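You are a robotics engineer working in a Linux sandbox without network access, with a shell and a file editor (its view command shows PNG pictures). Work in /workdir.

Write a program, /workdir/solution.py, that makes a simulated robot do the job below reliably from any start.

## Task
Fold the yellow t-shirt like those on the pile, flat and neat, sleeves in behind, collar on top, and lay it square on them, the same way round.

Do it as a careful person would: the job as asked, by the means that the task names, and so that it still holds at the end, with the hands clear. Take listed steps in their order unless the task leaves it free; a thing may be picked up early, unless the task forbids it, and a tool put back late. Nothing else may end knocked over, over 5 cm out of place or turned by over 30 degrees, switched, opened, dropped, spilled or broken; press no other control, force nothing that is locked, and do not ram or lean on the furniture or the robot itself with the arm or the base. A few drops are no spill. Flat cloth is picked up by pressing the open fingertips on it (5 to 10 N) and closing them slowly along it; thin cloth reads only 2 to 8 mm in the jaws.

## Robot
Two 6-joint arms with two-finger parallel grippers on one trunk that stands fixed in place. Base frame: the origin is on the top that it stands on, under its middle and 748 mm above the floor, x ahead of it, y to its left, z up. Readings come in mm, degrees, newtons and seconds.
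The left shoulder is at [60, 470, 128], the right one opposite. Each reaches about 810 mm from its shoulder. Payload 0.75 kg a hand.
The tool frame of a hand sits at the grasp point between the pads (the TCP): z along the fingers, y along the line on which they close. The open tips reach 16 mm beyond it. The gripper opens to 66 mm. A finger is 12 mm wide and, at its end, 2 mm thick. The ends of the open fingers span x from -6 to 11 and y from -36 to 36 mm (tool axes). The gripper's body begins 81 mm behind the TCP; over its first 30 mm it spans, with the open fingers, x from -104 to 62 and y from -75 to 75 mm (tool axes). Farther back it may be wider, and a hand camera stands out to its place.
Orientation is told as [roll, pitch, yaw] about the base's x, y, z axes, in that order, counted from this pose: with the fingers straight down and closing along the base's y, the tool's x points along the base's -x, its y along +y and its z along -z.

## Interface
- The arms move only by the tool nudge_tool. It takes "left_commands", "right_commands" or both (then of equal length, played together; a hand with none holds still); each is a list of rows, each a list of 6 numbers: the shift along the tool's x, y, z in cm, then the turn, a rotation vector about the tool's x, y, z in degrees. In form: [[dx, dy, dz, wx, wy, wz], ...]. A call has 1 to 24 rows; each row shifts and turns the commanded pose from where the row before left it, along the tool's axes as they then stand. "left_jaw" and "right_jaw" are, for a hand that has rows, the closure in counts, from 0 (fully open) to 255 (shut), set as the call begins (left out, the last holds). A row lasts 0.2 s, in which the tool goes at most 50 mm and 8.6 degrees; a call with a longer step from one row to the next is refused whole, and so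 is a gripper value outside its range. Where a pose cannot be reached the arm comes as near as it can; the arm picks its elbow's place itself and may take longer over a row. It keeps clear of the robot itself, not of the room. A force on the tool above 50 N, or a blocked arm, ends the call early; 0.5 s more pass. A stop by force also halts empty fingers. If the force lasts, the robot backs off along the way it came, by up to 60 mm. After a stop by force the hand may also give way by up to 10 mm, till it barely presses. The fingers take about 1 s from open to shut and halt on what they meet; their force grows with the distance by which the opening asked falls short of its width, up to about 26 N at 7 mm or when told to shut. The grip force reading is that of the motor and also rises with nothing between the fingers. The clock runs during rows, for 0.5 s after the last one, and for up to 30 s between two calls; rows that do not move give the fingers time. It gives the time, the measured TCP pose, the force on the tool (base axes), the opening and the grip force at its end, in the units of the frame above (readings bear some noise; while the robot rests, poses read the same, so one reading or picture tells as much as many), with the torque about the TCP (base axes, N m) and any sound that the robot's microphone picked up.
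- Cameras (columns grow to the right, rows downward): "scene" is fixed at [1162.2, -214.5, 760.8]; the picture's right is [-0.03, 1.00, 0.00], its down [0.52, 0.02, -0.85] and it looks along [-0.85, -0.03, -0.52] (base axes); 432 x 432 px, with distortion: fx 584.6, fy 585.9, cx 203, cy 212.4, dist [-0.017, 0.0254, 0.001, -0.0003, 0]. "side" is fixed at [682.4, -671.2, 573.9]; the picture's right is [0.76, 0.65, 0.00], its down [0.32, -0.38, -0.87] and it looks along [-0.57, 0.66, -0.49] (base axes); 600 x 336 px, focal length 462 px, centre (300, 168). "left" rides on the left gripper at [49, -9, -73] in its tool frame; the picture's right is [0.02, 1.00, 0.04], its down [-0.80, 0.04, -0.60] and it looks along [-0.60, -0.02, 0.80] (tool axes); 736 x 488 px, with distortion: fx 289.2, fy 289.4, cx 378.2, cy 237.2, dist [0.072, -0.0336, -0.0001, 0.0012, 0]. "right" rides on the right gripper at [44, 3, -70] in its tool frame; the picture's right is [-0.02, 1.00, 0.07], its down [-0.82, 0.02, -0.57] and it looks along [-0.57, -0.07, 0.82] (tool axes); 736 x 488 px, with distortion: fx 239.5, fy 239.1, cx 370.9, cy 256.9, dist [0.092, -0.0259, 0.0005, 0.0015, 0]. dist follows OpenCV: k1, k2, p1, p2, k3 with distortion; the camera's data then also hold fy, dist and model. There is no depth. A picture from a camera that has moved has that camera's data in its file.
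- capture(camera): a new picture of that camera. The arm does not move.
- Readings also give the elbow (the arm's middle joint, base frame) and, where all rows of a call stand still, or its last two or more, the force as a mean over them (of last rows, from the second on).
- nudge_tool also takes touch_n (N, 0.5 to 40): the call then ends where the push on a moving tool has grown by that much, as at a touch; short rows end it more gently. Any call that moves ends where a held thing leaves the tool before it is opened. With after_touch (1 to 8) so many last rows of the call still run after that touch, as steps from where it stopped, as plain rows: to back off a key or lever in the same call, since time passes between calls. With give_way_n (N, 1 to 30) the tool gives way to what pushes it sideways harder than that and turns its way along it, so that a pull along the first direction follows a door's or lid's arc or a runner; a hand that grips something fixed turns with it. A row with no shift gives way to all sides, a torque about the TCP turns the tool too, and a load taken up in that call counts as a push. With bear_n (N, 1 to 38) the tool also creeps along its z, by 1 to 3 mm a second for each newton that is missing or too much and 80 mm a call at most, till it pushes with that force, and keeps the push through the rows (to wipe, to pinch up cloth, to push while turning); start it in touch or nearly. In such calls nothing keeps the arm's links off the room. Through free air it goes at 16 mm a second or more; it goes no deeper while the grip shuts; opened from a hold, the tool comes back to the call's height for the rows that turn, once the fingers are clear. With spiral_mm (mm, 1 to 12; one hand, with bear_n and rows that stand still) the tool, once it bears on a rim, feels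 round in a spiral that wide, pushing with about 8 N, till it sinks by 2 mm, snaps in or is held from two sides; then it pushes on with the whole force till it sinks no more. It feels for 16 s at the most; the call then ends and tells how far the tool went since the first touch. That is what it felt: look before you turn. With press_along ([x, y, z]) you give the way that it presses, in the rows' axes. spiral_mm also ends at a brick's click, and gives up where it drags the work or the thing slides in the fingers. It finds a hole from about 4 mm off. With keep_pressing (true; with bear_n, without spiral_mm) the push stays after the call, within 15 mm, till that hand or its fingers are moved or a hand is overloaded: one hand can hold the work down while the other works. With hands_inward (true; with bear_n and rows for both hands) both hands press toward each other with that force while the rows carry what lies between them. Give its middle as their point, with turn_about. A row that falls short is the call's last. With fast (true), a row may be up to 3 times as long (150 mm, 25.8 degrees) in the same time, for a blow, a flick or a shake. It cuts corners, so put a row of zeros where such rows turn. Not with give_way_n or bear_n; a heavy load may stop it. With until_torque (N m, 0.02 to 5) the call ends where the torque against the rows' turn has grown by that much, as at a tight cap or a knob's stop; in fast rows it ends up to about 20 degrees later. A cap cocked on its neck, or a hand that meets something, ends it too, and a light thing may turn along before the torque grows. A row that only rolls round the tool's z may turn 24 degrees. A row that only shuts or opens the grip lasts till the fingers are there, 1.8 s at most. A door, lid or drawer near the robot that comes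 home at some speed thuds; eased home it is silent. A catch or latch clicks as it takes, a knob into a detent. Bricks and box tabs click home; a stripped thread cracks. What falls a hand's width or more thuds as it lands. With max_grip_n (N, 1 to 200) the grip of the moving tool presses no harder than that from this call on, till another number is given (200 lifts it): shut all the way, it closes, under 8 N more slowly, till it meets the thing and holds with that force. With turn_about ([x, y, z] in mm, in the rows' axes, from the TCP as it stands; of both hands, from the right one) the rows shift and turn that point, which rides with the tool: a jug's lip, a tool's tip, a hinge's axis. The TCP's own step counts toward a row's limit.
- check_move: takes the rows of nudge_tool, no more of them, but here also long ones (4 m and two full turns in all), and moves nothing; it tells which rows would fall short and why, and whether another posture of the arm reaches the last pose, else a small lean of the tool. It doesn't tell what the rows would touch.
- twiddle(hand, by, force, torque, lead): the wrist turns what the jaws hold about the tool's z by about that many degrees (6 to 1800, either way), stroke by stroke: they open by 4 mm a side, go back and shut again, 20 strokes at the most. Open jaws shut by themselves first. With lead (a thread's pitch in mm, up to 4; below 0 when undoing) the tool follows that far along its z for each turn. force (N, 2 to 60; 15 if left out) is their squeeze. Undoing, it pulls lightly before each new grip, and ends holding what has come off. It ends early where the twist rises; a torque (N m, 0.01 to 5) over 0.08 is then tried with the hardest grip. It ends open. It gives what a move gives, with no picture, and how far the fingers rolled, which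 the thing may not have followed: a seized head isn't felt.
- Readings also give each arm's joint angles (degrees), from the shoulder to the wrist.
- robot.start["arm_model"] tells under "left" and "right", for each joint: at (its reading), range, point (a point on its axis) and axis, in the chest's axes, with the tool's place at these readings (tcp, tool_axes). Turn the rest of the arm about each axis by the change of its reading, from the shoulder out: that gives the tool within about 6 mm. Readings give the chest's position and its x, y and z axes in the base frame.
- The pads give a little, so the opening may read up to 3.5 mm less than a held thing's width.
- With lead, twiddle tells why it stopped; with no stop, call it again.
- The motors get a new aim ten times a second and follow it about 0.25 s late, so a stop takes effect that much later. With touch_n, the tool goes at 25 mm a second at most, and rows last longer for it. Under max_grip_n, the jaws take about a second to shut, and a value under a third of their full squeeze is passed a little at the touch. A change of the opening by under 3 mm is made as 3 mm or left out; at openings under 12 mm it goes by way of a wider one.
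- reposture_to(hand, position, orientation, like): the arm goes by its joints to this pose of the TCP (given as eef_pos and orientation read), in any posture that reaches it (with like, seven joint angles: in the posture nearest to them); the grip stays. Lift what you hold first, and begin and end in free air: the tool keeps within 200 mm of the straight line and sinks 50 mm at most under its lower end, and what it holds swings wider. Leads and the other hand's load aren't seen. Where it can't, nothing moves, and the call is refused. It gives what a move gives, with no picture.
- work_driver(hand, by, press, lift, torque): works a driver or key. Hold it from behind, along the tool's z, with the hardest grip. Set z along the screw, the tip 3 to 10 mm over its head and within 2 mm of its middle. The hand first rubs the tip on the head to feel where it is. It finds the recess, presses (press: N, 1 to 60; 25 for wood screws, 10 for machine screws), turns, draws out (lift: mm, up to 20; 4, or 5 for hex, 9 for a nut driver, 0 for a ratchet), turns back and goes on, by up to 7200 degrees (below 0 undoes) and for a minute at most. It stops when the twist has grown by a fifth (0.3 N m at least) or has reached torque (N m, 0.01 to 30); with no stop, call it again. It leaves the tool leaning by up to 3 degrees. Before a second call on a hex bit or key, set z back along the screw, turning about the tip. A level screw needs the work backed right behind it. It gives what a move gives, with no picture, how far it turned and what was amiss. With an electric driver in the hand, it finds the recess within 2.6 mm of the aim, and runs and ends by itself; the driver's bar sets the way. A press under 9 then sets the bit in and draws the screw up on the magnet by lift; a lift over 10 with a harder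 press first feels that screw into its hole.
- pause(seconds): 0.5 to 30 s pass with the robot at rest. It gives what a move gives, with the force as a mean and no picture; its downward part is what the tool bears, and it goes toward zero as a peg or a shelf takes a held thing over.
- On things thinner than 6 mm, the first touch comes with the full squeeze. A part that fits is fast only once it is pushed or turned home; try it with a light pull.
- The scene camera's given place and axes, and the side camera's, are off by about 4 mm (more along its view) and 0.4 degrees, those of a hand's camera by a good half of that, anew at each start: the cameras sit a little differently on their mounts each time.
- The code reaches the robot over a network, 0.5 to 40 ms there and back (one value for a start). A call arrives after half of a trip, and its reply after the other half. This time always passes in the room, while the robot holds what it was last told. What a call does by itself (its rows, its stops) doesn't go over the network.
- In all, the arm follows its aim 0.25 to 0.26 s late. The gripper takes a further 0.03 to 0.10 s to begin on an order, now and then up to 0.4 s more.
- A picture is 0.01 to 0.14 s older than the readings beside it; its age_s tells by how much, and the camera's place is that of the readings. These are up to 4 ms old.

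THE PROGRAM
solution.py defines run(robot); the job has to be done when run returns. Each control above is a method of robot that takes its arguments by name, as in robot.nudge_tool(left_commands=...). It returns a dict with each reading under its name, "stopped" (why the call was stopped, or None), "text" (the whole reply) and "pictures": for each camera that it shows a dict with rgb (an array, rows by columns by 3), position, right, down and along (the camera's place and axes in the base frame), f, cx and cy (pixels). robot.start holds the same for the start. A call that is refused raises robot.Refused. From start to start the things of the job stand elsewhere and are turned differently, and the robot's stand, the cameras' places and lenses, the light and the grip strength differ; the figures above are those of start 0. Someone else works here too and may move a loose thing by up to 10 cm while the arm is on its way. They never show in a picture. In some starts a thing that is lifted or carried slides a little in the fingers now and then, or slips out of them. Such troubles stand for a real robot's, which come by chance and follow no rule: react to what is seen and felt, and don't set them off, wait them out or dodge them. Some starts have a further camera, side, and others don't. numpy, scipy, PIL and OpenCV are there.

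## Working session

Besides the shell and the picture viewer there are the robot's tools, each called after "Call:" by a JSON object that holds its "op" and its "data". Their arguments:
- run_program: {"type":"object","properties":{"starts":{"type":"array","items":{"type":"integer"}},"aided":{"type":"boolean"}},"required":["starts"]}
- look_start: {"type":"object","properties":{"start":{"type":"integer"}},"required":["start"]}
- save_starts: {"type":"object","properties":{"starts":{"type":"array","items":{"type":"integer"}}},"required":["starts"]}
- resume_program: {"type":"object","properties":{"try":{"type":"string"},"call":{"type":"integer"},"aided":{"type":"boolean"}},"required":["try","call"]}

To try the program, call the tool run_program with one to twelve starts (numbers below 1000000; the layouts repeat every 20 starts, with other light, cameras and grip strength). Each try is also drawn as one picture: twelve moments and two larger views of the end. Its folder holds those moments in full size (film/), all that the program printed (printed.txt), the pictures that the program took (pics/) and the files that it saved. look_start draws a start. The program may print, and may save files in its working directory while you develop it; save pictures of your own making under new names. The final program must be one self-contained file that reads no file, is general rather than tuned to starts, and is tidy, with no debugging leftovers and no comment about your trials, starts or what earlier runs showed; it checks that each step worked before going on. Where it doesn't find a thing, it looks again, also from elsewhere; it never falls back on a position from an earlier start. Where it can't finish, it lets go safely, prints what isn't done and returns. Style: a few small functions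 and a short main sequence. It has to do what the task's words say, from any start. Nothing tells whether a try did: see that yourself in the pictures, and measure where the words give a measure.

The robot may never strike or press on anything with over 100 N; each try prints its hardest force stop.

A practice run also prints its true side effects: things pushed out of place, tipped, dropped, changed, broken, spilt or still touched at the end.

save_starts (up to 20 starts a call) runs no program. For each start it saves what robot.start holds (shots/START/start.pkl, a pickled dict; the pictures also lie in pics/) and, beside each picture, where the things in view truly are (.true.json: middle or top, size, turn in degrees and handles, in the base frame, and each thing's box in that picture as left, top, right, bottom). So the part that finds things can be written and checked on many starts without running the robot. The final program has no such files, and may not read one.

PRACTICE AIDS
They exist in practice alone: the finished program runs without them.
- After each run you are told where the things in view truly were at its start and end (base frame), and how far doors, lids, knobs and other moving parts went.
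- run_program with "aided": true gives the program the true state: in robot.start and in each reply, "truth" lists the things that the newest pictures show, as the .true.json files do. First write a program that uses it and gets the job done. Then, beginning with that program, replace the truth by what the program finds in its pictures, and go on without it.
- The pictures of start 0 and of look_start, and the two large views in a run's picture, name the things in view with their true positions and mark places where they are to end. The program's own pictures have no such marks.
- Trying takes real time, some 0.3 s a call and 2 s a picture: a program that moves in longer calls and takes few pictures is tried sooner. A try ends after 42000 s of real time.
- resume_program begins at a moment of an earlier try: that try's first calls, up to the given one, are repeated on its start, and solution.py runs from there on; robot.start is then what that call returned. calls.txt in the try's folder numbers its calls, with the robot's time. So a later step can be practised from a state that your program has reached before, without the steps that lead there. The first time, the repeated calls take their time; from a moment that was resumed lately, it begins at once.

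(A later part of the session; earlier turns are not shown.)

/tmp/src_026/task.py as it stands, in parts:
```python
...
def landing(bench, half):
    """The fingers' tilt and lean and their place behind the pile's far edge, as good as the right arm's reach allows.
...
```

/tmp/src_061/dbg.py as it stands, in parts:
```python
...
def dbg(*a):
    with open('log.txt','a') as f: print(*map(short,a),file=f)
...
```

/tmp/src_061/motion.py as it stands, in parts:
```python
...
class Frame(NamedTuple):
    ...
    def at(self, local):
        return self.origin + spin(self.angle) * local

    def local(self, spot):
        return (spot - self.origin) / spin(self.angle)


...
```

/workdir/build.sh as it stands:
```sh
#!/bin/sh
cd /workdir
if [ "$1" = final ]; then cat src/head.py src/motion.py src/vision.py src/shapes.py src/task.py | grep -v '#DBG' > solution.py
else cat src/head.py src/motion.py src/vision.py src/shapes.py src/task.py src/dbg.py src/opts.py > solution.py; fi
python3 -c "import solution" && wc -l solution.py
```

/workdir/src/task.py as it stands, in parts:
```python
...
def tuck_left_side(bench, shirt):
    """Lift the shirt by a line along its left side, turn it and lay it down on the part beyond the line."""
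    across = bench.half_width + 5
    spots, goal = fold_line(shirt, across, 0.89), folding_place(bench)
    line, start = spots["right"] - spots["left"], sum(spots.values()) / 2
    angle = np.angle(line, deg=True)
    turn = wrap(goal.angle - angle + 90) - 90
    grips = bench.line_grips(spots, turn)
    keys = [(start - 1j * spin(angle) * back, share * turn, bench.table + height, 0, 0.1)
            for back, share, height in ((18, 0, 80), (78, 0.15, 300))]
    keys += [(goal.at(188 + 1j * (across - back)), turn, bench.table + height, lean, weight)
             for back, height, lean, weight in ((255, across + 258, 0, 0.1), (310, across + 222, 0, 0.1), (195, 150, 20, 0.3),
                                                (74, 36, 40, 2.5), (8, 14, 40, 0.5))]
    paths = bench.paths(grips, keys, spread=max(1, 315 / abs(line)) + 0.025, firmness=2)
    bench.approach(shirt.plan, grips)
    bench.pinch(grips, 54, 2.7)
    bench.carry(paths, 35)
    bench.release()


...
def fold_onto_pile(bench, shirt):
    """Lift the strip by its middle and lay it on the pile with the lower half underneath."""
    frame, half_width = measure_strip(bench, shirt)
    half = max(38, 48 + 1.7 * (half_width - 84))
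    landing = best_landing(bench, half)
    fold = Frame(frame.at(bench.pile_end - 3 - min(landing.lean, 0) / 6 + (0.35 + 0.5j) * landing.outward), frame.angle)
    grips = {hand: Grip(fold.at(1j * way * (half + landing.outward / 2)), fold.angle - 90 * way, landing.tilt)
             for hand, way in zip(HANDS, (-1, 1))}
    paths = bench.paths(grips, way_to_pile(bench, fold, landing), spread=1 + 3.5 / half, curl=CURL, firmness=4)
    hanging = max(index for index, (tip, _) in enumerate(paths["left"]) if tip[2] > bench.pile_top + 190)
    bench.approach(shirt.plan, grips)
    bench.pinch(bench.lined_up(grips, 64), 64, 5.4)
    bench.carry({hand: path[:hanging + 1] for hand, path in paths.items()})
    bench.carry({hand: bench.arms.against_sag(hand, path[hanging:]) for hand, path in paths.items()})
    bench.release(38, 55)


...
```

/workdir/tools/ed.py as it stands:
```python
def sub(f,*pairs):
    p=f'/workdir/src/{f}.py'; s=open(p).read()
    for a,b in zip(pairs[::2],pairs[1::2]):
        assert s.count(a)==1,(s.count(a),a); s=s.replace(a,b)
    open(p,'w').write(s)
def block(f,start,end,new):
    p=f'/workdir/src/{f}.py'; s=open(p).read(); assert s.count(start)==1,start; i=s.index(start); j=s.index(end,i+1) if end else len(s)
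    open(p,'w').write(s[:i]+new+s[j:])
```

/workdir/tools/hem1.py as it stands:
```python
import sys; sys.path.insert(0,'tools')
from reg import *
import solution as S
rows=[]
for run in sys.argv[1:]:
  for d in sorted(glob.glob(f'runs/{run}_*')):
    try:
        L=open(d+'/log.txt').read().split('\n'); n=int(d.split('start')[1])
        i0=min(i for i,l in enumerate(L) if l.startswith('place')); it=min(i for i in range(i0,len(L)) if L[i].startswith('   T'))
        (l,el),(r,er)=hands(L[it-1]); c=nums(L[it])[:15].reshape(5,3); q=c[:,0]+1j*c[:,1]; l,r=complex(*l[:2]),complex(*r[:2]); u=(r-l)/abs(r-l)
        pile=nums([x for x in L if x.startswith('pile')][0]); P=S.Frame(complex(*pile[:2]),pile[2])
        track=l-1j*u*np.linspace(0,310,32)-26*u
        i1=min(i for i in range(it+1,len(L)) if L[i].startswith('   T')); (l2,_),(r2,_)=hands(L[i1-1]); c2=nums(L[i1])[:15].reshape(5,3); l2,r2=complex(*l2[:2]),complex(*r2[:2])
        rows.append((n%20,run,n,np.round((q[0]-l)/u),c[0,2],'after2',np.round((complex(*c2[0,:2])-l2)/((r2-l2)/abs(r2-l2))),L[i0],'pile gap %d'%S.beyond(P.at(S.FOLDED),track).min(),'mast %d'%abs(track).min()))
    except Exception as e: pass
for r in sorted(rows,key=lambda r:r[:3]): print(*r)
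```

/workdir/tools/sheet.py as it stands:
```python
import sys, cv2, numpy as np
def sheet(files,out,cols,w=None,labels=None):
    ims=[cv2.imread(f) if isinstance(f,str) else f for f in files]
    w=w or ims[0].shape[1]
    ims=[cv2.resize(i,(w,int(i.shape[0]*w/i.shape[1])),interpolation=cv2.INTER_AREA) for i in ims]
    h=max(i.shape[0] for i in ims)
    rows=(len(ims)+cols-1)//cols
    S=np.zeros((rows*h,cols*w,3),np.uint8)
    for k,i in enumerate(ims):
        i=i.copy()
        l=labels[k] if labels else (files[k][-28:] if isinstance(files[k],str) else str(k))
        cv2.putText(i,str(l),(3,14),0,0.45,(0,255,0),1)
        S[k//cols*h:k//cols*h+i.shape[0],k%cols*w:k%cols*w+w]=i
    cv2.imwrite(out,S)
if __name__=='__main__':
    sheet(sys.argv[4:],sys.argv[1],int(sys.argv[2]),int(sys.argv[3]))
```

```bash
cd /workdir && sed -i "1s/.*/import sys; sys.path[:0]=['tools','.']/" tools/hem1.py && python3 tools/hem1.py 032 033 036 055 059
```

```text
1 032 441 (-4-39j) -7.0 after2 (-13+80j) place (303,-150) -105.0 119.1 pile gap -9 mast 168
1 033 461 (-5-39j) -7.0 after2 (-12+91j) place (303,-150) -105.0 118.4 pile gap -9 mast 169
1 036 481 (-6-39j) -5.0 after2 (-13+80j) place (303,-150) -105.0 118.4 pile gap -10 mast 170
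1 055 1221 (-13-25j) -6.0 after2 (-13+75j) place (303,-150) -105.0 117.1 pile gap -10 mast 169
1 059 1441 (-7-29j) -7.0 after2 (-14+91j) place (357,-114) -97.5 111.6 pile gap -24 mast 194
2 036 482 (-29-36j) -8.0 after2 (-22+95j) place (303,-150) -105.0 100.3 pile gap 13 mast 164
2 036 502 (-24-35j) -8.0 after2 (-32+93j) place (321,-150) -105.0 111.5 pile gap 9 mast 178
2 055 1102 (-17-51j) -8.0 after2 (-22+49j) place (267,-132) -97.5 102.7 pile gap 24 mast 113
3 033 463 (-25-35j) -3.0 after2 (-22+83j) place (267,-132) -97.5 43.1 pile gap 53 mast 115
4 032 444 (-21-36j) -1.0 after2 (-30+80j) place (267,-150) -105.0 77.8 pile gap 27 mast 140
4 033 464 (-24-44j) -2.0 after2 (-21+88j) place (267,-132) -97.5 71.3 pile gap 25 mast 117
4 036 484 (-25-44j) -3.0 after2 (-26+71j) place (267,-132) -97.5 71.7 pile gap 25 mast 115
4 055 1304 (-18-52j) -3.0 after2 (-23+57j) place (267,-132) -97.5 78.0 pile gap 22 mast 118
5 032 445 (-22-31j) -5.0 after2 (-27+83j) place (321,-132) -97.5 72.9 pile gap 66 mast 150
5 033 465 (-26-39j) -4.0 after2 (-25+85j) place (321,-132) -97.5 72.9 pile gap 64 mast 151
5 055 1305 (-27-23j) -5.0 after2 (-22+92j) place (321,-132) -97.5 72.9 pile gap 65 mast 150
5 059 1445 (-26-20j) -5.0 after2 (-25+110j) place (339,-150) -105.0 115.3 pile gap 85 mast 197
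6 032 446 (-24-10j) -2.0 after2 (-28+122j) place (267,-186) -112.5 141.3 pile gap 29 mast 157
6 033 466 (-30-29j) -1.0 after2 (-30+99j) place (267,-186) -112.5 141.4 pile gap 30 mast 159
6 036 486 (-30-29j) -1.0 after2 (-32+99j) place (267,-186) -112.5 139.9 pile gap 31 mast 158
6 059 1446 (-30-22j) -1.0 after2 (-30+92j) place (267,-186) -112.5 139.7 pile gap 29 mast 158
8 033 468 (-19+3j) -6.0 after2 (-27+102j) place (339,-150) -105.0 115.3 pile gap -6 mast 196
8 036 488 (-33-16j) -6.0 after2 (-21+65j) place (321,-150) -105.0 113.7 pile gap -14 mast 179
8 059 1428 (-20-19j) -7.0 after2 (-18+76j) place (339,-150) -105.0 115.3 pile gap -6 mast 196
9 032 449 (-28-20j) -6.0 after2 (-26+95j) place (267,-186) -112.5 121.4 pile gap 41 mast 156
10 032 450 (-34-42j) -7.0 after2 (-31+63j) place (267,-186) -112.5 121.1 pile gap 40 mast 152
10 036 490 (-26-44j) -7.0 after2 (-26+61j) place (267,-186) -112.5 121.1 pile gap 39 mast 154
10 055 1110 (-24-45j) -7.0 after2 (-21+59j) place (267,-186) -112.5 121.1 pile gap 39 mast 155
12 032 452 (-22-38j) -8.0 after2 (-24+51j) place (285,-96) -90.0 5.0 pile gap 32 mast 116
12 033 472 (-22-39j) -8.0 after2 (-21+77j) place (285,-96) -90.0 5.0 pile gap 32 mast 117
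12 036 492 (-29-24j) -8.0 after2 (-29+72j) place (267,-96) -90.0 4.4 pile gap 30 mast 111
12 055 1312 (-22-42j) -8.0 after2 (-21+57j) place (285,-96) -90.0 5.0 pile gap 29 mast 119
13 033 473 (-13-42j) -7.0 after2 (-23+93j) place (321,-96) -90.0 32.0 pile gap 1 mast 138
13 055 1213 (-8-41j) -7.0 after2 (-14+82j) place (321,-96) -90.0 28.2 pile gap 1 mast 138
14 033 474 (-20-44j) -1.0 after2 (-22+80j) place (267,-132) -97.5 43.2 pile gap 36 mast 117
14 036 494 (-19-41j) 1.0 after2 (-18+90j) place (267,-132) -97.5 43.2 pile gap 35 mast 117
15 032 455 (-20-22j) -8.0 after2 (-21+86j) place (357,-114) -97.5 88.0 pile gap -16 mast 189
16 032 456 (-25-35j) -3.0 after2 (-25+65j) place (303,-150) -105.0 119.3 pile gap -5 mast 166
16 032 476 (-27-35j) -3.0 after2 (-22+96j) place (303,-150) -105.0 120.0 pile gap -5 mast 167
16 036 496 (-16-50j) -3.0 after2 (-22+80j) place (321,-150) -105.0 123.2 pile gap -10 mast 182
16 055 1216 (-20-33j) -3.0 after2 (-19+95j) place (303,-150) -105.0 121.4 pile gap -5 mast 168
17 032 437 (-19-2j) -4.0 after2 (-14+83j) place (285,-204) -120.0 188.0 pile gap -37 mast 204
17 032 457 (-18-36j) -3.0 after2 (-24+88j) place (285,-204) -120.0 190.1 pile gap -36 mast 203
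17 033 477 (-19-12j) -4.0 after2 (-16+112j) place (285,-204) -120.0 188.7 pile gap -32 mast 204
17 036 497 (-23-27j) -3.0 after2 (-20+96j) place (285,-204) -120.0 188.0 pile gap -36 mast 205
17 055 1317 (-12-35j) -3.0 after2 (-3+72j) place (285,-204) -120.0 190.8 pile gap -35 mast 204
17 059 1457 (-17-28j) -3.0 after2 (-12+86j) place (285,-204) -120.0 188.0 pile gap -35 mast 206
18 033 478 (-13-42j) -8.0 after2 (-11+86j) place (267,-132) -97.5 41.0 pile gap 27 mast 115
18 036 498 (-12-39j) -8.0 after2 (-15+81j) place (267,-132) -97.5 40.9 pile gap 26 mast 115
18 059 1438 (-21-29j) -4.0 after2 (-21+69j) place (267,-132) -97.5 41.4 pile gap 26 mast 114
19 033 479 (-21-49j) 1.0 after2 (-19+75j) place (285,-78) -90.0 4.9 pile gap 77 mast 133
19 055 1219 (-20-50j) 1.0 after2 (-14+60j) place (285,-78) -90.0 4.9 pile gap 77 mast 133
19 059 1419 (-18-51j) 1.0 after2 (-16+70j) place (285,-78) -90.0 4.9 pile gap 77 mast 133
19 059 1459 (-20-53j) 1.0 after2 (-12+51j) place (285,-78) -90.0 4.9 pile gap 76 mast 133
```

```bash
cd /workdir && for d in 032_start446 036_start486 059_start1446 036_start490 055_start1110 033_start468 059_start1445 032_start437 059_start1459 055_start1102; do echo == $d; sed -n '/^place/,/^   T/p' runs/$d/log.txt | grep -e 'left leans' -e '^close' | cut -c1-230;  sed -n '/^place/,/^   T/p' runs/$d/log.txt | grep -e 'w [0-9]\.[0-9] .*w [0-9]\.[0-9]' | sed -n '1p;$p' | cut -c1-75; done
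```

```text
== 032_start446
left leans [[0 15 0] [0 15 -15] [0 15 -30] [0 15 -30] [0 15 -7] [0 15 0] [0 15 0] [0 15 -7] [0 15 -7] [0 15 -7] [0 15 7]] strain 0.00
close look 0.00 {left:[(123,-126) -16.6 15.0] right:[(446,-107) 183.4 0.00]}
[229] t118.8 l [ 123 -126   -9] e [ 6 -3 10] 2 Fz 13.8 w 7.8 | r [ 446 -107
[384] t132.0 l [404 -50  12] e [-8 -4 -6] 1 Fz 6.2 w 4.0 | r [ 277 -356   1
== 036_start486
left leans [[0 15 -7] [0 15 -22] [0 15 -37] [0 15 -15] [0 15 0] [0 15 0] [0 15 -7] [0 15 -15] [0 22 -15] [0 15 7]] strain 0.00
close look 0.03 {left:[(123,-125) -16.3 15.0] right:[(443,-104) 183.7 0.00]}
[456] t118.4 l [ 123 -125   -9] e [ 8 -3  7] 2 Fz 11.1 w 4.0 | r [ 443 -104
[817] t131.3 l [407 -53  11] e [-5 -1 -4] 1 Fz 0.8 w 4.0 | r [ 281 -357   1
== 059_start1446
left leans [[0 15 -7] [0 15 -22] [0 22 -37] [0 15 -15] [0 15 0] [0 15 0] [0 15 -7] [0 15 -15] [0 22 -15] [0 15 7]] strain 0.00
close look 0.02 {left:[(123,-130) -15.8 15.0] right:[(443,-106) 184.2 0.00]}
[204] t118.2 l [ 123 -130   -9] e [ 7 -3  7] 1 Fz 13.8 w 6.7 | r [ 443 -106
[382] t131.3 l [407 -53  11] e [-2 -1 -1] 1 Fz 1.1 w 3.4 | r [ 281 -357   1
== 036_start490
left leans [[0 0 -7] [0 0 -22] [0 0 -37] [0 0 -22] [0 7 -7] [0 7 0] [0 0 -7] [0 0 -15] [0 7 -15] [0 7 7]] strain 0.00
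close look 0.01 {left:[(75,-115) 2.2 0.00] right:[(381,-103) 182.2 0.00]}
[648] t141.7 l [  75 -115  -19] e [ 1 -4 12] 1 Fz 8.7 w 4.2 | r [ 381 -103 
[1077] t154.6 l [404 -55   3] e [-4 -1  1] 0 Fz -0.8 w 3.9 | r [ 281 -353  
== 055_start1110
left leans [[0 -7 -7] [0 -7 -22] [0 -7 -37] [0 -7 -30] [0 7 -15] [0 0 7] [0 -7 -7] [0 -7 -15] [0 7 -15] [0 7 7]] strain 0.00
close look 0.00 {left:[(73,-118) 12.5 -7.5] right:[(381,-104) 182.5 0.00]}
[359] t150.5 l [  73 -118  -17] e [-1 -6 13] 2 Fz 13.8 w 5.0 | r [ 381 -104
[541] t163.7 l [404 -55   4] e [-2 -1  0] 1 Fz 0.8 w 3.2 | r [ 280 -353    
== 033_start468
left leans [[0 -30 -7] [0 -30 -22] [0 -30 -45] [0 -30 -37] [0 -30 -37] [7 -7 -37] [7 -7 -30] [0 -15 -7] [0 -22 15] [0 -15 22] [-7 0 15]] strain 0.00
close look 0.00 {left:[(178,-188) 74.2 -30.0] right:[(404,32) 214.2 -7.5]}
[326] t156.6 l [ 178 -188  -19] e [ 0 -8 19] 2 Fz 11.0 w 6.0 | r [404  32 -
[498] t170.8 l [460  -2   6] e [1 0 6] 0 Fz 0.5 w 2.6 | r [ 376 -315    6] 
== 059_start1445
left leans [[0 15 0] [0 15 -15] [0 15 -30] [0 15 -37] [0 15 -15] [0 15 -7] [0 15 -7] [0 15 -7] [0 15 -22] [0 22 -22] [0 22 0]] strain 0.00
close look 0.03 {left:[(257,-111) -12.5 15.0] right:[(576,-124) 177.5 -15.0]}
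[174] t108.4 l [ 257 -111  -12] e [7 1 6] 1 Fz 9.0 w 3.3 | r [ 576 -124  -2
[323] t121.4 l [460  -1   5] e [-4  0 -4] 1 Fz 0.8 w 3.0 | r [ 375 -317    
== 032_start437
left leans [[0 7 0] [0 7 -15] [0 7 -30] [0 7 -30] [0 7 -7] [0 7 7] [0 7 7] [0 7 7] [0 7 7] [0 7 7] [0 7 22]] strain 0.00
close look 0.02 {left:[(110,-118) -6.4 7.5] right:[(432,-98) 183.6 0.00]}
[214] t119.1 l [ 110 -118  -14] e [ 7 -2 11] 1 Fz 16.3 w 3.5 | r [432 -98 -
[402] t132.0 l [439 -88   7] e [-4 -2 -2] 1 Fz 1.3 w 3.5 | r [ 274 -374    
== 059_start1459
left leans [[0 0 0] [0 0 0] [0 0 -22] [0 0 -30] [0 0 -22] [0 0 -22] [0 0 -22] [0 0 -22] [0 0 -22] [0 0 -37] [0 0 -37]] strain 0.00
close look 0.01 {left:[(271,-21) -1.00 0.00] right:[(589,-27) 9.0 37.5]}
[204] t108.8 l [271 -21 -10] e [ 4 -3  9] 1 Fz 9.5 w 3.7 | r [589 -27 -13] 
[352] t121.8 l [363  97  12] e [-2 -1 -2] 1 Fz 1.1 w 3.7 | r [ 363 -229   1
== 055_start1102
left leans [[0 -30 -7] [0 -30 -30] [0 -30 -52] [0 -30 -52] [0 -22 -52] [7 -15 -45] [0 -15 -30] [0 -22 -22] [0 -22 -22] [0 -7 -15]] strain 0.00
close look 0.00 {left:[(126,-137) 20.8 -30.0] right:[(424,-133) 180.8 0.00]}
[277] t134.2 l [ 126 -137  -17] e [ 1 -4 12] 1 Fz 9.9 w 6.2 | r [ 424 -133 
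[440] t146.8 l [364  30   5] e [ 1 -1  5] 0 Fz 1.1 w 2.8 | r [ 322 -290    
```

```bash
cd /workdir && python3 - <<'E'
exec(open('tools/ed.py').read())
sub('task','''    """Lift the shirt by a line along its left side, turn it and lay it down on the part beyond the line."""
''','''    """Lift the shirt by a line along its left side, turn it and lay it down on the part beyond the line.

    Where the trunk leaves room, the shirt is drawn farther along the table, which pulls that part flat.
    """
''',
'''    keys += [(goal.at(188 + 1j * (across - back)), turn, bench.table + height, lean, weight)
             for back, height, lean, weight in ((255, across + 258, 0, 0.1), (310, across + 222, 0, 0.1), (195, 150, 20, 0.3),
                                                (74, 36, 40, 2.5), (8, 14, 40, 0.5))]
''','''    room = np.clip(across - goal.local(0).imag - 372, 0, 28)
    dbg('room', room) #DBG
    keys += [(goal.at(188 + 1j * (across - back - room)), turn, bench.table + height, lean, weight)
             for back, height, lean, weight in ((255, across + 258, 0, 0.1), (310, across + 222, 0, 0.1), (195, 150, 20, 0.3),
                                                (74, 36, 40, 2.5), (8 - room, 14, 40, 0.5))]
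''',
"min(landing.lean, 0) / 6 + (0.35 + 0.5j)","min(landing.lean, 0) / 4.5 + (0.2 + 0.5j)")
E
./build.sh; export OMP_NUM_THREADS=1; (python3 tools/fake.py 6 17 1 19 >/dev/null & python3 tools/fake.py 8 5 10 15 > /dev/null; wait); for n in 6 17 1 19 8 5 10 15; do echo $n $(grep -A2 '^room' /tmp/fake$n/log.txt | sed 's/leans.*strain/strain/'); done
```

```text
1110 solution.py
6 room 28.0 left strain 0.00 right strain 0.00
17 room 28.0 left strain 0.00 right strain 0.00
1 room 28.0 left strain 0.00 right strain 0.00
19 room 4.3 left strain 0.00 right strain 0.00
8 room 28.0 left strain 0.00 right strain 0.00
5 room 28.0 left strain 0.00 right strain 0.00
10 room 28.0 left strain 0.00 right strain 0.00
15 room 28.0 left strain 0.00 right strain 0.00
```

Call:
{"op": "run_program", "data": {"starts": [1506,1446,1428,1457,1501,1505,1509,1415,1436,1510], "aided": true}}

```text
start 1506: the program ran to its end; ended at 306 s after 136 calls; force stops 0; side effects: none; picture: runs/062_start1506/film.png
truly, at the start (base frame, mm): yellow t-shirt middle [303.0, -195.0, -1.0], its own corners (two of the hem, then the upper outer ends) [[90.0, -56.0, -1.0], [106.0, -356.0, -1.0], [416.0, -420.0, 0.0], [391.0, 40.0, 0.0]], the middle of its top edge [483.0, -186.0, -1.0], 100% lying open; folded yellow t-shirt middle [245.0, 167.0, 48.0], turned 73.0 degrees; folded yellow t-shirt middle [246.0, 164.0, 27.0], turned 74.0 degrees; folded yellow t-shirt middle [253.0, 168.0, 7.0], turned 71.0 degrees
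truly, at the end (base frame, mm): yellow t-shirt middle [255.0, 162.0, 71.0], its own corners (two of the hem, then the upper outer ends) [[166.0, 144.0, 66.0], [209.0, 253.0, 65.0], [191.0, 154.0, 64.0], [239.0, 185.0, 62.0]], the middle of its top edge [152.0, 186.0, 59.0], 31% lying open; folded yellow t-shirt middle [245.0, 167.0, 48.0], turned 73.0 degrees; folded yellow t-shirt middle [246.0, 164.0, 27.0], turned 74.0 degrees; folded yellow t-shirt middle [253.0, 168.0, 7.0], turned 71.0 degrees

start 1446: the program ran to its end; ended at 301 s after 133 calls; force stops 0; side effects: none; picture: runs/062_start1446/film.png
truly, at the start (base frame, mm): yellow t-shirt middle [303.0, -195.0, -1.0], its own corners (two of the hem, then the upper outer ends) [[90.0, -56.0, -1.0], [106.0, -356.0, -1.0], [416.0, -420.0, 0.0], [391.0, 40.0, 0.0]], the middle of its top edge [483.0, -185.0, -1.0], 100% lying open; folded yellow t-shirt middle [245.0, 168.0, 48.0], turned 73.0 degrees; folded yellow t-shirt middle [246.0, 164.0, 27.0], turned 74.0 degrees; folded yellow t-shirt middle [253.0, 168.0, 7.0], turned 71.0 degrees
truly, at the end (base frame, mm): yellow t-shirt middle [247.0, 164.0, 72.0], its own corners (two of the hem, then the upper outer ends) [[174.0, 168.0, 60.0], [181.0, 216.0, 62.0], [181.0, 136.0, 75.0], [208.0, 187.0, 78.0]], the middle of its top edge [149.0, 187.0, 59.0], 27% lying open; folded yellow t-shirt middle [245.0, 168.0, 48.0], turned 73.0 degrees; folded yellow t-shirt middle [246.0, 164.0, 27.0], turned 74.0 degrees; folded yellow t-shirt middle [253.0, 168.0, 7.0], turned 71.0 degrees

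start 1428: the program ran to its end; ended at 338 s after 155 calls; force stops 0; side effects: none; picture: runs/062_start1428/film.png
truly, at the start (base frame, mm): yellow t-shirt middle [348.0, -135.0, -5.0], its own corners (two of the hem, then the upper outer ends) [[98.0, -148.0, -6.0], [291.0, -372.0, -6.0], [576.0, -231.0, -6.0], [280.0, -76.0, 6.0]], the middle of its top edge [480.0, -8.0, -6.0], 94% lying open; folded yellow t-shirt middle [154.0, 187.0, 43.0], turned 118.0 degrees; folded yellow t-shirt middle [156.0, 183.0, 22.0], turned 119.0 degrees; folded yellow t-shirt middle [159.0, 192.0, 2.0], turned 117.0 degrees
truly, at the end (base frame, mm): yellow t-shirt middle [160.0, 196.0, 67.0], its own corners (two of the hem, then the upper outer ends) [[94.0, 147.0, 65.0], [79.0, 168.0, 63.0], [139.0, 137.0, 70.0], [99.0, 202.0, 67.0]], the middle of its top edge [70.0, 167.0, 62.0], 26% lying open; folded yellow t-shirt middle [154.0, 187.0, 43.0], turned 118.0 degrees; folded yellow t-shirt middle [156.0, 184.0, 22.0], turned 119.0 degrees; folded yellow t-shirt middle [159.0, 192.0, 2.0], turned 117.0 degrees

start 1457: the program ran to its end; ended at 291 s after 129 calls; force stops 0; side effects: none; picture: runs/062_start1457/film.png
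truly, at the start (base frame, mm): yellow t-shirt middle [290.0, -190.0, -2.0], its own corners (two of the hem, then the upper outer ends) [[80.0, -48.0, -3.0], [92.0, -349.0, -2.0], [401.0, -416.0, -2.0], [382.0, 44.0, -2.0]], the middle of its top edge [470.0, -183.0, -3.0], 100% lying open; folded yellow t-shirt middle [212.0, 150.0, 46.0], turned 119.0 degrees; folded yellow t-shirt middle [215.0, 146.0, 25.0], turned 120.0 degrees; folded yellow t-shirt middle [217.0, 152.0, 5.0], turned 117.0 degrees
truly, at the end (base frame, mm): yellow t-shirt middle [212.0, 162.0, 70.0], its own corners (two of the hem, then the upper outer ends) [[148.0, 114.0, 59.0], [143.0, 134.0, 66.0], [191.0, 96.0, 76.0], [143.0, 166.0, 68.0]], the middle of its top edge [123.0, 115.0, 56.0], 28% lying open; folded yellow t-shirt middle [212.0, 160.0, 46.0], turned 120.0 degrees; folded yellow t-shirt middle [215.0, 157.0, 25.0], turned 121.0 degrees; folded yellow t-shirt middle [216.0, 163.0, 5.0], turned 118.0 degrees

start 1501: the program ran to its end; ended at 289 s after 134 calls; force stops 0; side effects: none; picture: runs/062_start1501/film.png
truly, at the start (base frame, mm): yellow t-shirt middle [353.0, -143.0, -6.0], its own corners (two of the hem, then the upper outer ends) [[99.0, -159.0, -7.0], [292.0, -390.0, -6.0], [578.0, -255.0, -5.0], [282.0, 98.0, -5.0]], the middle of its top edge [491.0, -27.0, -7.0], 100% lying open; folded yellow t-shirt middle [168.0, 196.0, 42.0], turned 132.0 degrees; folded yellow t-shirt middle [171.0, 190.0, 22.0], turned 133.0 degrees; folded yellow t-shirt middle [170.0, 200.0, 1.0], turned 131.0 degrees
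truly, at the end (base frame, mm): yellow t-shirt middle [174.0, 206.0, 67.0], its own corners (two of the hem, then the upper outer ends) [[130.0, 137.0, 67.0], [102.0, 176.0, 64.0], [167.0, 151.0, 74.0], [132.0, 167.0, 67.0]], the middle of its top edge [103.0, 141.0, 54.0], 27% lying open; folded yellow t-shirt middle [168.0, 196.0, 42.0], turned 132.0 degrees; folded yellow t-shirt middle [171.0, 190.0, 22.0], turned 133.0 degrees; folded yellow t-shirt middle [170.0, 200.0, 1.0], turned 131.0 degrees

start 1505: the program ran to its end; ended at 304 s after 133 calls; force stops 0; side effects: none; picture: runs/062_start1505/film.png
truly, at the start (base frame, mm): yellow t-shirt middle [420.0, -193.0, -3.0], its own corners (two of the hem, then the upper outer ends) [[228.0, -34.0, -4.0], [209.0, -333.0, -4.0], [435.0, -291.0, 16.0], [540.0, 23.0, -4.0]], the middle of its top edge [599.0, -213.0, -4.0], 98% lying open; folded yellow t-shirt middle [498.0, 201.0, 45.0], turned 91.0 degrees; folded yellow t-shirt middle [497.0, 193.0, 24.0], turned 92.0 degrees; folded yellow t-shirt middle [502.0, 200.0, 4.0], turned 89.0 degrees; price stand middle [112.0, 328.0, 50.0], turned 26.0 degrees
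truly, at the end (base frame, mm): yellow t-shirt middle [519.0, 207.0, 70.0], its own corners (two of the hem, then the upper outer ends) [[425.0, 161.0, 63.0], [440.0, 226.0, 62.0], [487.0, 177.0, 78.0], [505.0, 256.0, 67.0]], the middle of its top edge [416.0, 209.0, 56.0], 27% lying open; price stand middle [112.0, 328.0, 50.0], turned 26.0 degrees; folded yellow t-shirt middle [498.0, 201.0, 45.0], turned 91.0 degrees; folded yellow t-shirt middle [497.0, 193.0, 24.0], turned 92.0 degrees; folded yellow t-shirt middle [502.0, 200.0, 4.0], turned 89.0 degrees

start 1509: the program ran to its end; ended at 286 s after 131 calls; force stops 0; side effects: none; picture: runs/062_start1509/film.png
truly, at the start (base frame, mm): yellow t-shirt middle [267.0, -215.0, -6.0], its own corners (two of the hem, then the upper outer ends) [[81.0, -43.0, -6.0], [47.0, -342.0, -5.0], [343.0, -456.0, -5.0], [394.0, 2.0, -5.0]], the middle of its top edge [447.0, -236.0, -6.0], 100% lying open; folded yellow t-shirt middle [347.0, 152.0, 43.0], turned 84.0 degrees; folded yellow t-shirt middle [345.0, 146.0, 22.0], turned 86.0 degrees; folded yellow t-shirt middle [351.0, 153.0, 2.0], turned 83.0 degrees
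truly, at the end (base frame, mm): yellow t-shirt middle [351.0, 153.0, 67.0], its own corners (two of the hem, then the upper outer ends) [[276.0, 141.0, 57.0], [273.0, 196.0, 59.0], [292.0, 119.0, 75.0], [316.0, 184.0, 67.0]], the middle of its top edge [262.0, 156.0, 56.0], 26% lying open; folded yellow t-shirt middle [347.0, 152.0, 43.0], turned 84.0 degrees; folded yellow t-shirt middle [345.0, 146.0, 22.0], turned 86.0 degrees; folded yellow t-shirt middle [351.0, 153.0, 2.0], turned 83.0 degrees

start 1415: the program ran to its end; ended at 291 s after 133 calls; force stops 0; side effects: none; picture: runs/062_start1415/film.png
truly, at the start (base frame, mm): yellow t-shirt middle [334.0, -138.0, -6.0], its own corners (two of the hem, then the upper outer ends) [[92.0, -151.0, -8.0], [278.0, -386.0, -7.0], [356.0, -171.0, 6.0], [285.0, 101.0, -7.0]], the middle of its top edge [487.0, -35.0, -8.0], 92% lying open; folded yellow t-shirt middle [140.0, 198.0, 41.0], turned 131.0 degrees; folded yellow t-shirt middle [145.0, 192.0, 21.0], turned 133.0 degrees; folded yellow t-shirt middle [143.0, 201.0, 1.0], turned 130.0 degrees
truly, at the end (base frame, mm): yellow t-shirt middle [154.0, 212.0, 66.0], its own corners (two of the hem, then the upper outer ends) [[135.0, 117.0, 54.0], [89.0, 191.0, 59.0], [152.0, 164.0, 64.0], [125.0, 206.0, 60.0]], the middle of its top edge [73.0, 149.0, 55.0], 27% lying open; folded yellow t-shirt middle [141.0, 198.0, 41.0], turned 131.0 degrees; folded yellow t-shirt middle [145.0, 192.0, 21.0], turned 133.0 degrees; folded yellow t-shirt middle [143.0, 201.0, 1.0], turned 130.0 degrees

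start 1436: the program ran to its end; ended at 291 s after 131 calls; force stops 0; side effects: none; picture: runs/062_start1436/film.png
truly, at the start (base frame, mm): yellow t-shirt middle [295.0, -188.0, -3.0], its own corners (two of the hem, then the upper outer ends) [[77.0, -56.0, -3.0], [104.0, -356.0, -2.0], [416.0, -409.0, -2.0], [375.0, 50.0, -2.0]], the middle of its top edge [474.0, -172.0, -3.0], 100% lying open; folded yellow t-shirt middle [182.0, 197.0, 46.0], turned 120.0 degrees; folded yellow t-shirt middle [185.0, 192.0, 25.0], turned 121.0 degrees; folded yellow t-shirt middle [187.0, 198.0, 5.0], turned 119.0 degrees
truly, at the end (base frame, mm): yellow t-shirt middle [192.0, 203.0, 69.0], its own corners (two of the hem, then the upper outer ends) [[133.0, 151.0, 58.0], [111.0, 185.0, 63.0], [188.0, 137.0, 74.0], [161.0, 220.0, 75.0]], the middle of its top edge [103.0, 160.0, 58.0], 26% lying open; folded yellow t-shirt middle [182.0, 197.0, 46.0], turned 120.0 degrees; folded yellow t-shirt middle [185.0, 192.0, 25.0], turned 121.0 degrees; folded yellow t-shirt middle [187.0, 198.0, 5.0], turned 119.0 degrees

start 1510: the program ran to its end; ended at 331 s after 151 calls; force stops 0; side effects: none; picture: runs/062_start1510/film.png
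truly, at the start (base frame, mm): yellow t-shirt middle [246.0, -187.0, -5.0], its own corners (two of the hem, then the upper outer ends) [[123.0, -175.0, 16.0], [41.0, -335.0, -5.0], [348.0, -411.0, -7.0], [339.0, 48.0, -6.0]], the middle of its top edge [424.0, -180.0, -7.0], 97% lying open; folded yellow t-shirt middle [263.0, 188.0, 42.0], turned 58.0 degrees; folded yellow t-shirt middle [265.0, 183.0, 22.0], turned 59.0 degrees; folded yellow t-shirt middle [273.0, 183.0, 1.0], turned 56.0 degrees
truly, at the end (base frame, mm): yellow t-shirt middle [266.0, 194.0, 65.0], its own corners (two of the hem, then the upper outer ends) [[195.0, 229.0, 61.0], [226.0, 257.0, 57.0], [202.0, 183.0, 73.0], [243.0, 254.0, 70.0]], the middle of its top edge [186.0, 243.0, 54.0], 27% lying open; folded yellow t-shirt middle [263.0, 188.0, 42.0], turned 58.0 degrees; folded yellow t-shirt middle [265.0, 183.0, 22.0], turned 59.0 degrees; folded yellow t-shirt middle [273.0, 183.0, 1.0], turned 56.0 degrees
```

```bash
cd /workdir && python3 tools/final.py 062; python3 tools/hem1.py 062
```

```text
1415 size 179 x 200 vs pile +11 x +13 edges c -1 f +14 l +2 r +8 widths [173.5 165.5 125. ] fill 0.83 
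1428 size 179 x 194 vs pile +9 x +5 edges c +1 f +4 l -2 r +11 widths [175.5 167.5 123.5] fill 0.82 
1436 size 165 x 203 vs pile -6 x +12 edges c +4 f +7 l -3 r -2 widths [162.5 157.  148. ] fill 0.84 
1446 size 180 x 206 vs pile +8 x +18 edges c +15 f +2 l +11 r -3 widths [173.  171.5 153.5] fill 0.84 
1457 size 177 x 207 vs pile +5 x +17 edges c +11 f +6 l -6 r +11 widths [176.5 167.5 154.5] fill 0.85 
1501 size 181 x 203 vs pile +6 x +12 edges c +2 f +9 l +2 r +4 widths [179. 171. 143.] fill 0.85 
1505 size 174 x 210 vs pile +4 x +20 edges c +4 f +16 l -1 r +6 widths [162.5 166.  154. ] fill 0.87 
1506 size 202 x 215 vs pile +30 x +26 edges c +17 f +9 l +14 r +15 widths [181.  196.  161.5] fill 0.82 
1509 size 177 x 208 vs pile +6 x +18 edges c +12 f +6 l +5 r +1 widths [174.5 166.  152. ] fill 0.82 
1510 size 175 x 201 vs pile +4 x +10 edges c +13 f -3 l -3 r +7 widths [172.  158.  148.5] fill 0.83 
1 062 1501 (-11-20j) -6.0 after2 (-11+83j) place (339,-150) -105.0 115.9 pile gap -7 mast 199
5 062 1505 (-23-42j) -5.0 after2 (-19+80j) place (321,-132) -97.5 72.9 pile gap 63 mast 152
6 062 1446 (-29-29j) -2.0 after2 (-28+88j) place (267,-186) -112.5 139.0 pile gap 29 mast 158
6 062 1506 (-30-21j) -2.0 after2 (-29+100j) place (249,-186) -120.0 142.4 pile gap 11 mast 183
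8 062 1428 (-23-53j) -5.0 after2 (-23+58j) place (321,-150) -105.0 115.3 pile gap -15 mast 180
9 062 1509 (-26-24j) -6.0 after2 (-28+89j) place (267,-186) -112.5 121.1 pile gap 41 mast 159
10 062 1510 (-31-45j) -7.0 after2 (-26+60j) place (267,-186) -112.5 121.1 pile gap 38 mast 154
15 062 1415 (-21-24j) -8.0 after2 (-21+84j) place (357,-114) -97.5 87.6 pile gap -14 mast 193
16 062 1436 (-17-55j) -2.0 after2 (-16+53j) place (303,-150) -105.0 120.7 pile gap -6 mast 169
17 062 1457 (-16-30j) -3.0 after2 (-18+91j) place (285,-204) -120.0 188.7 pile gap -34 mast 205
```

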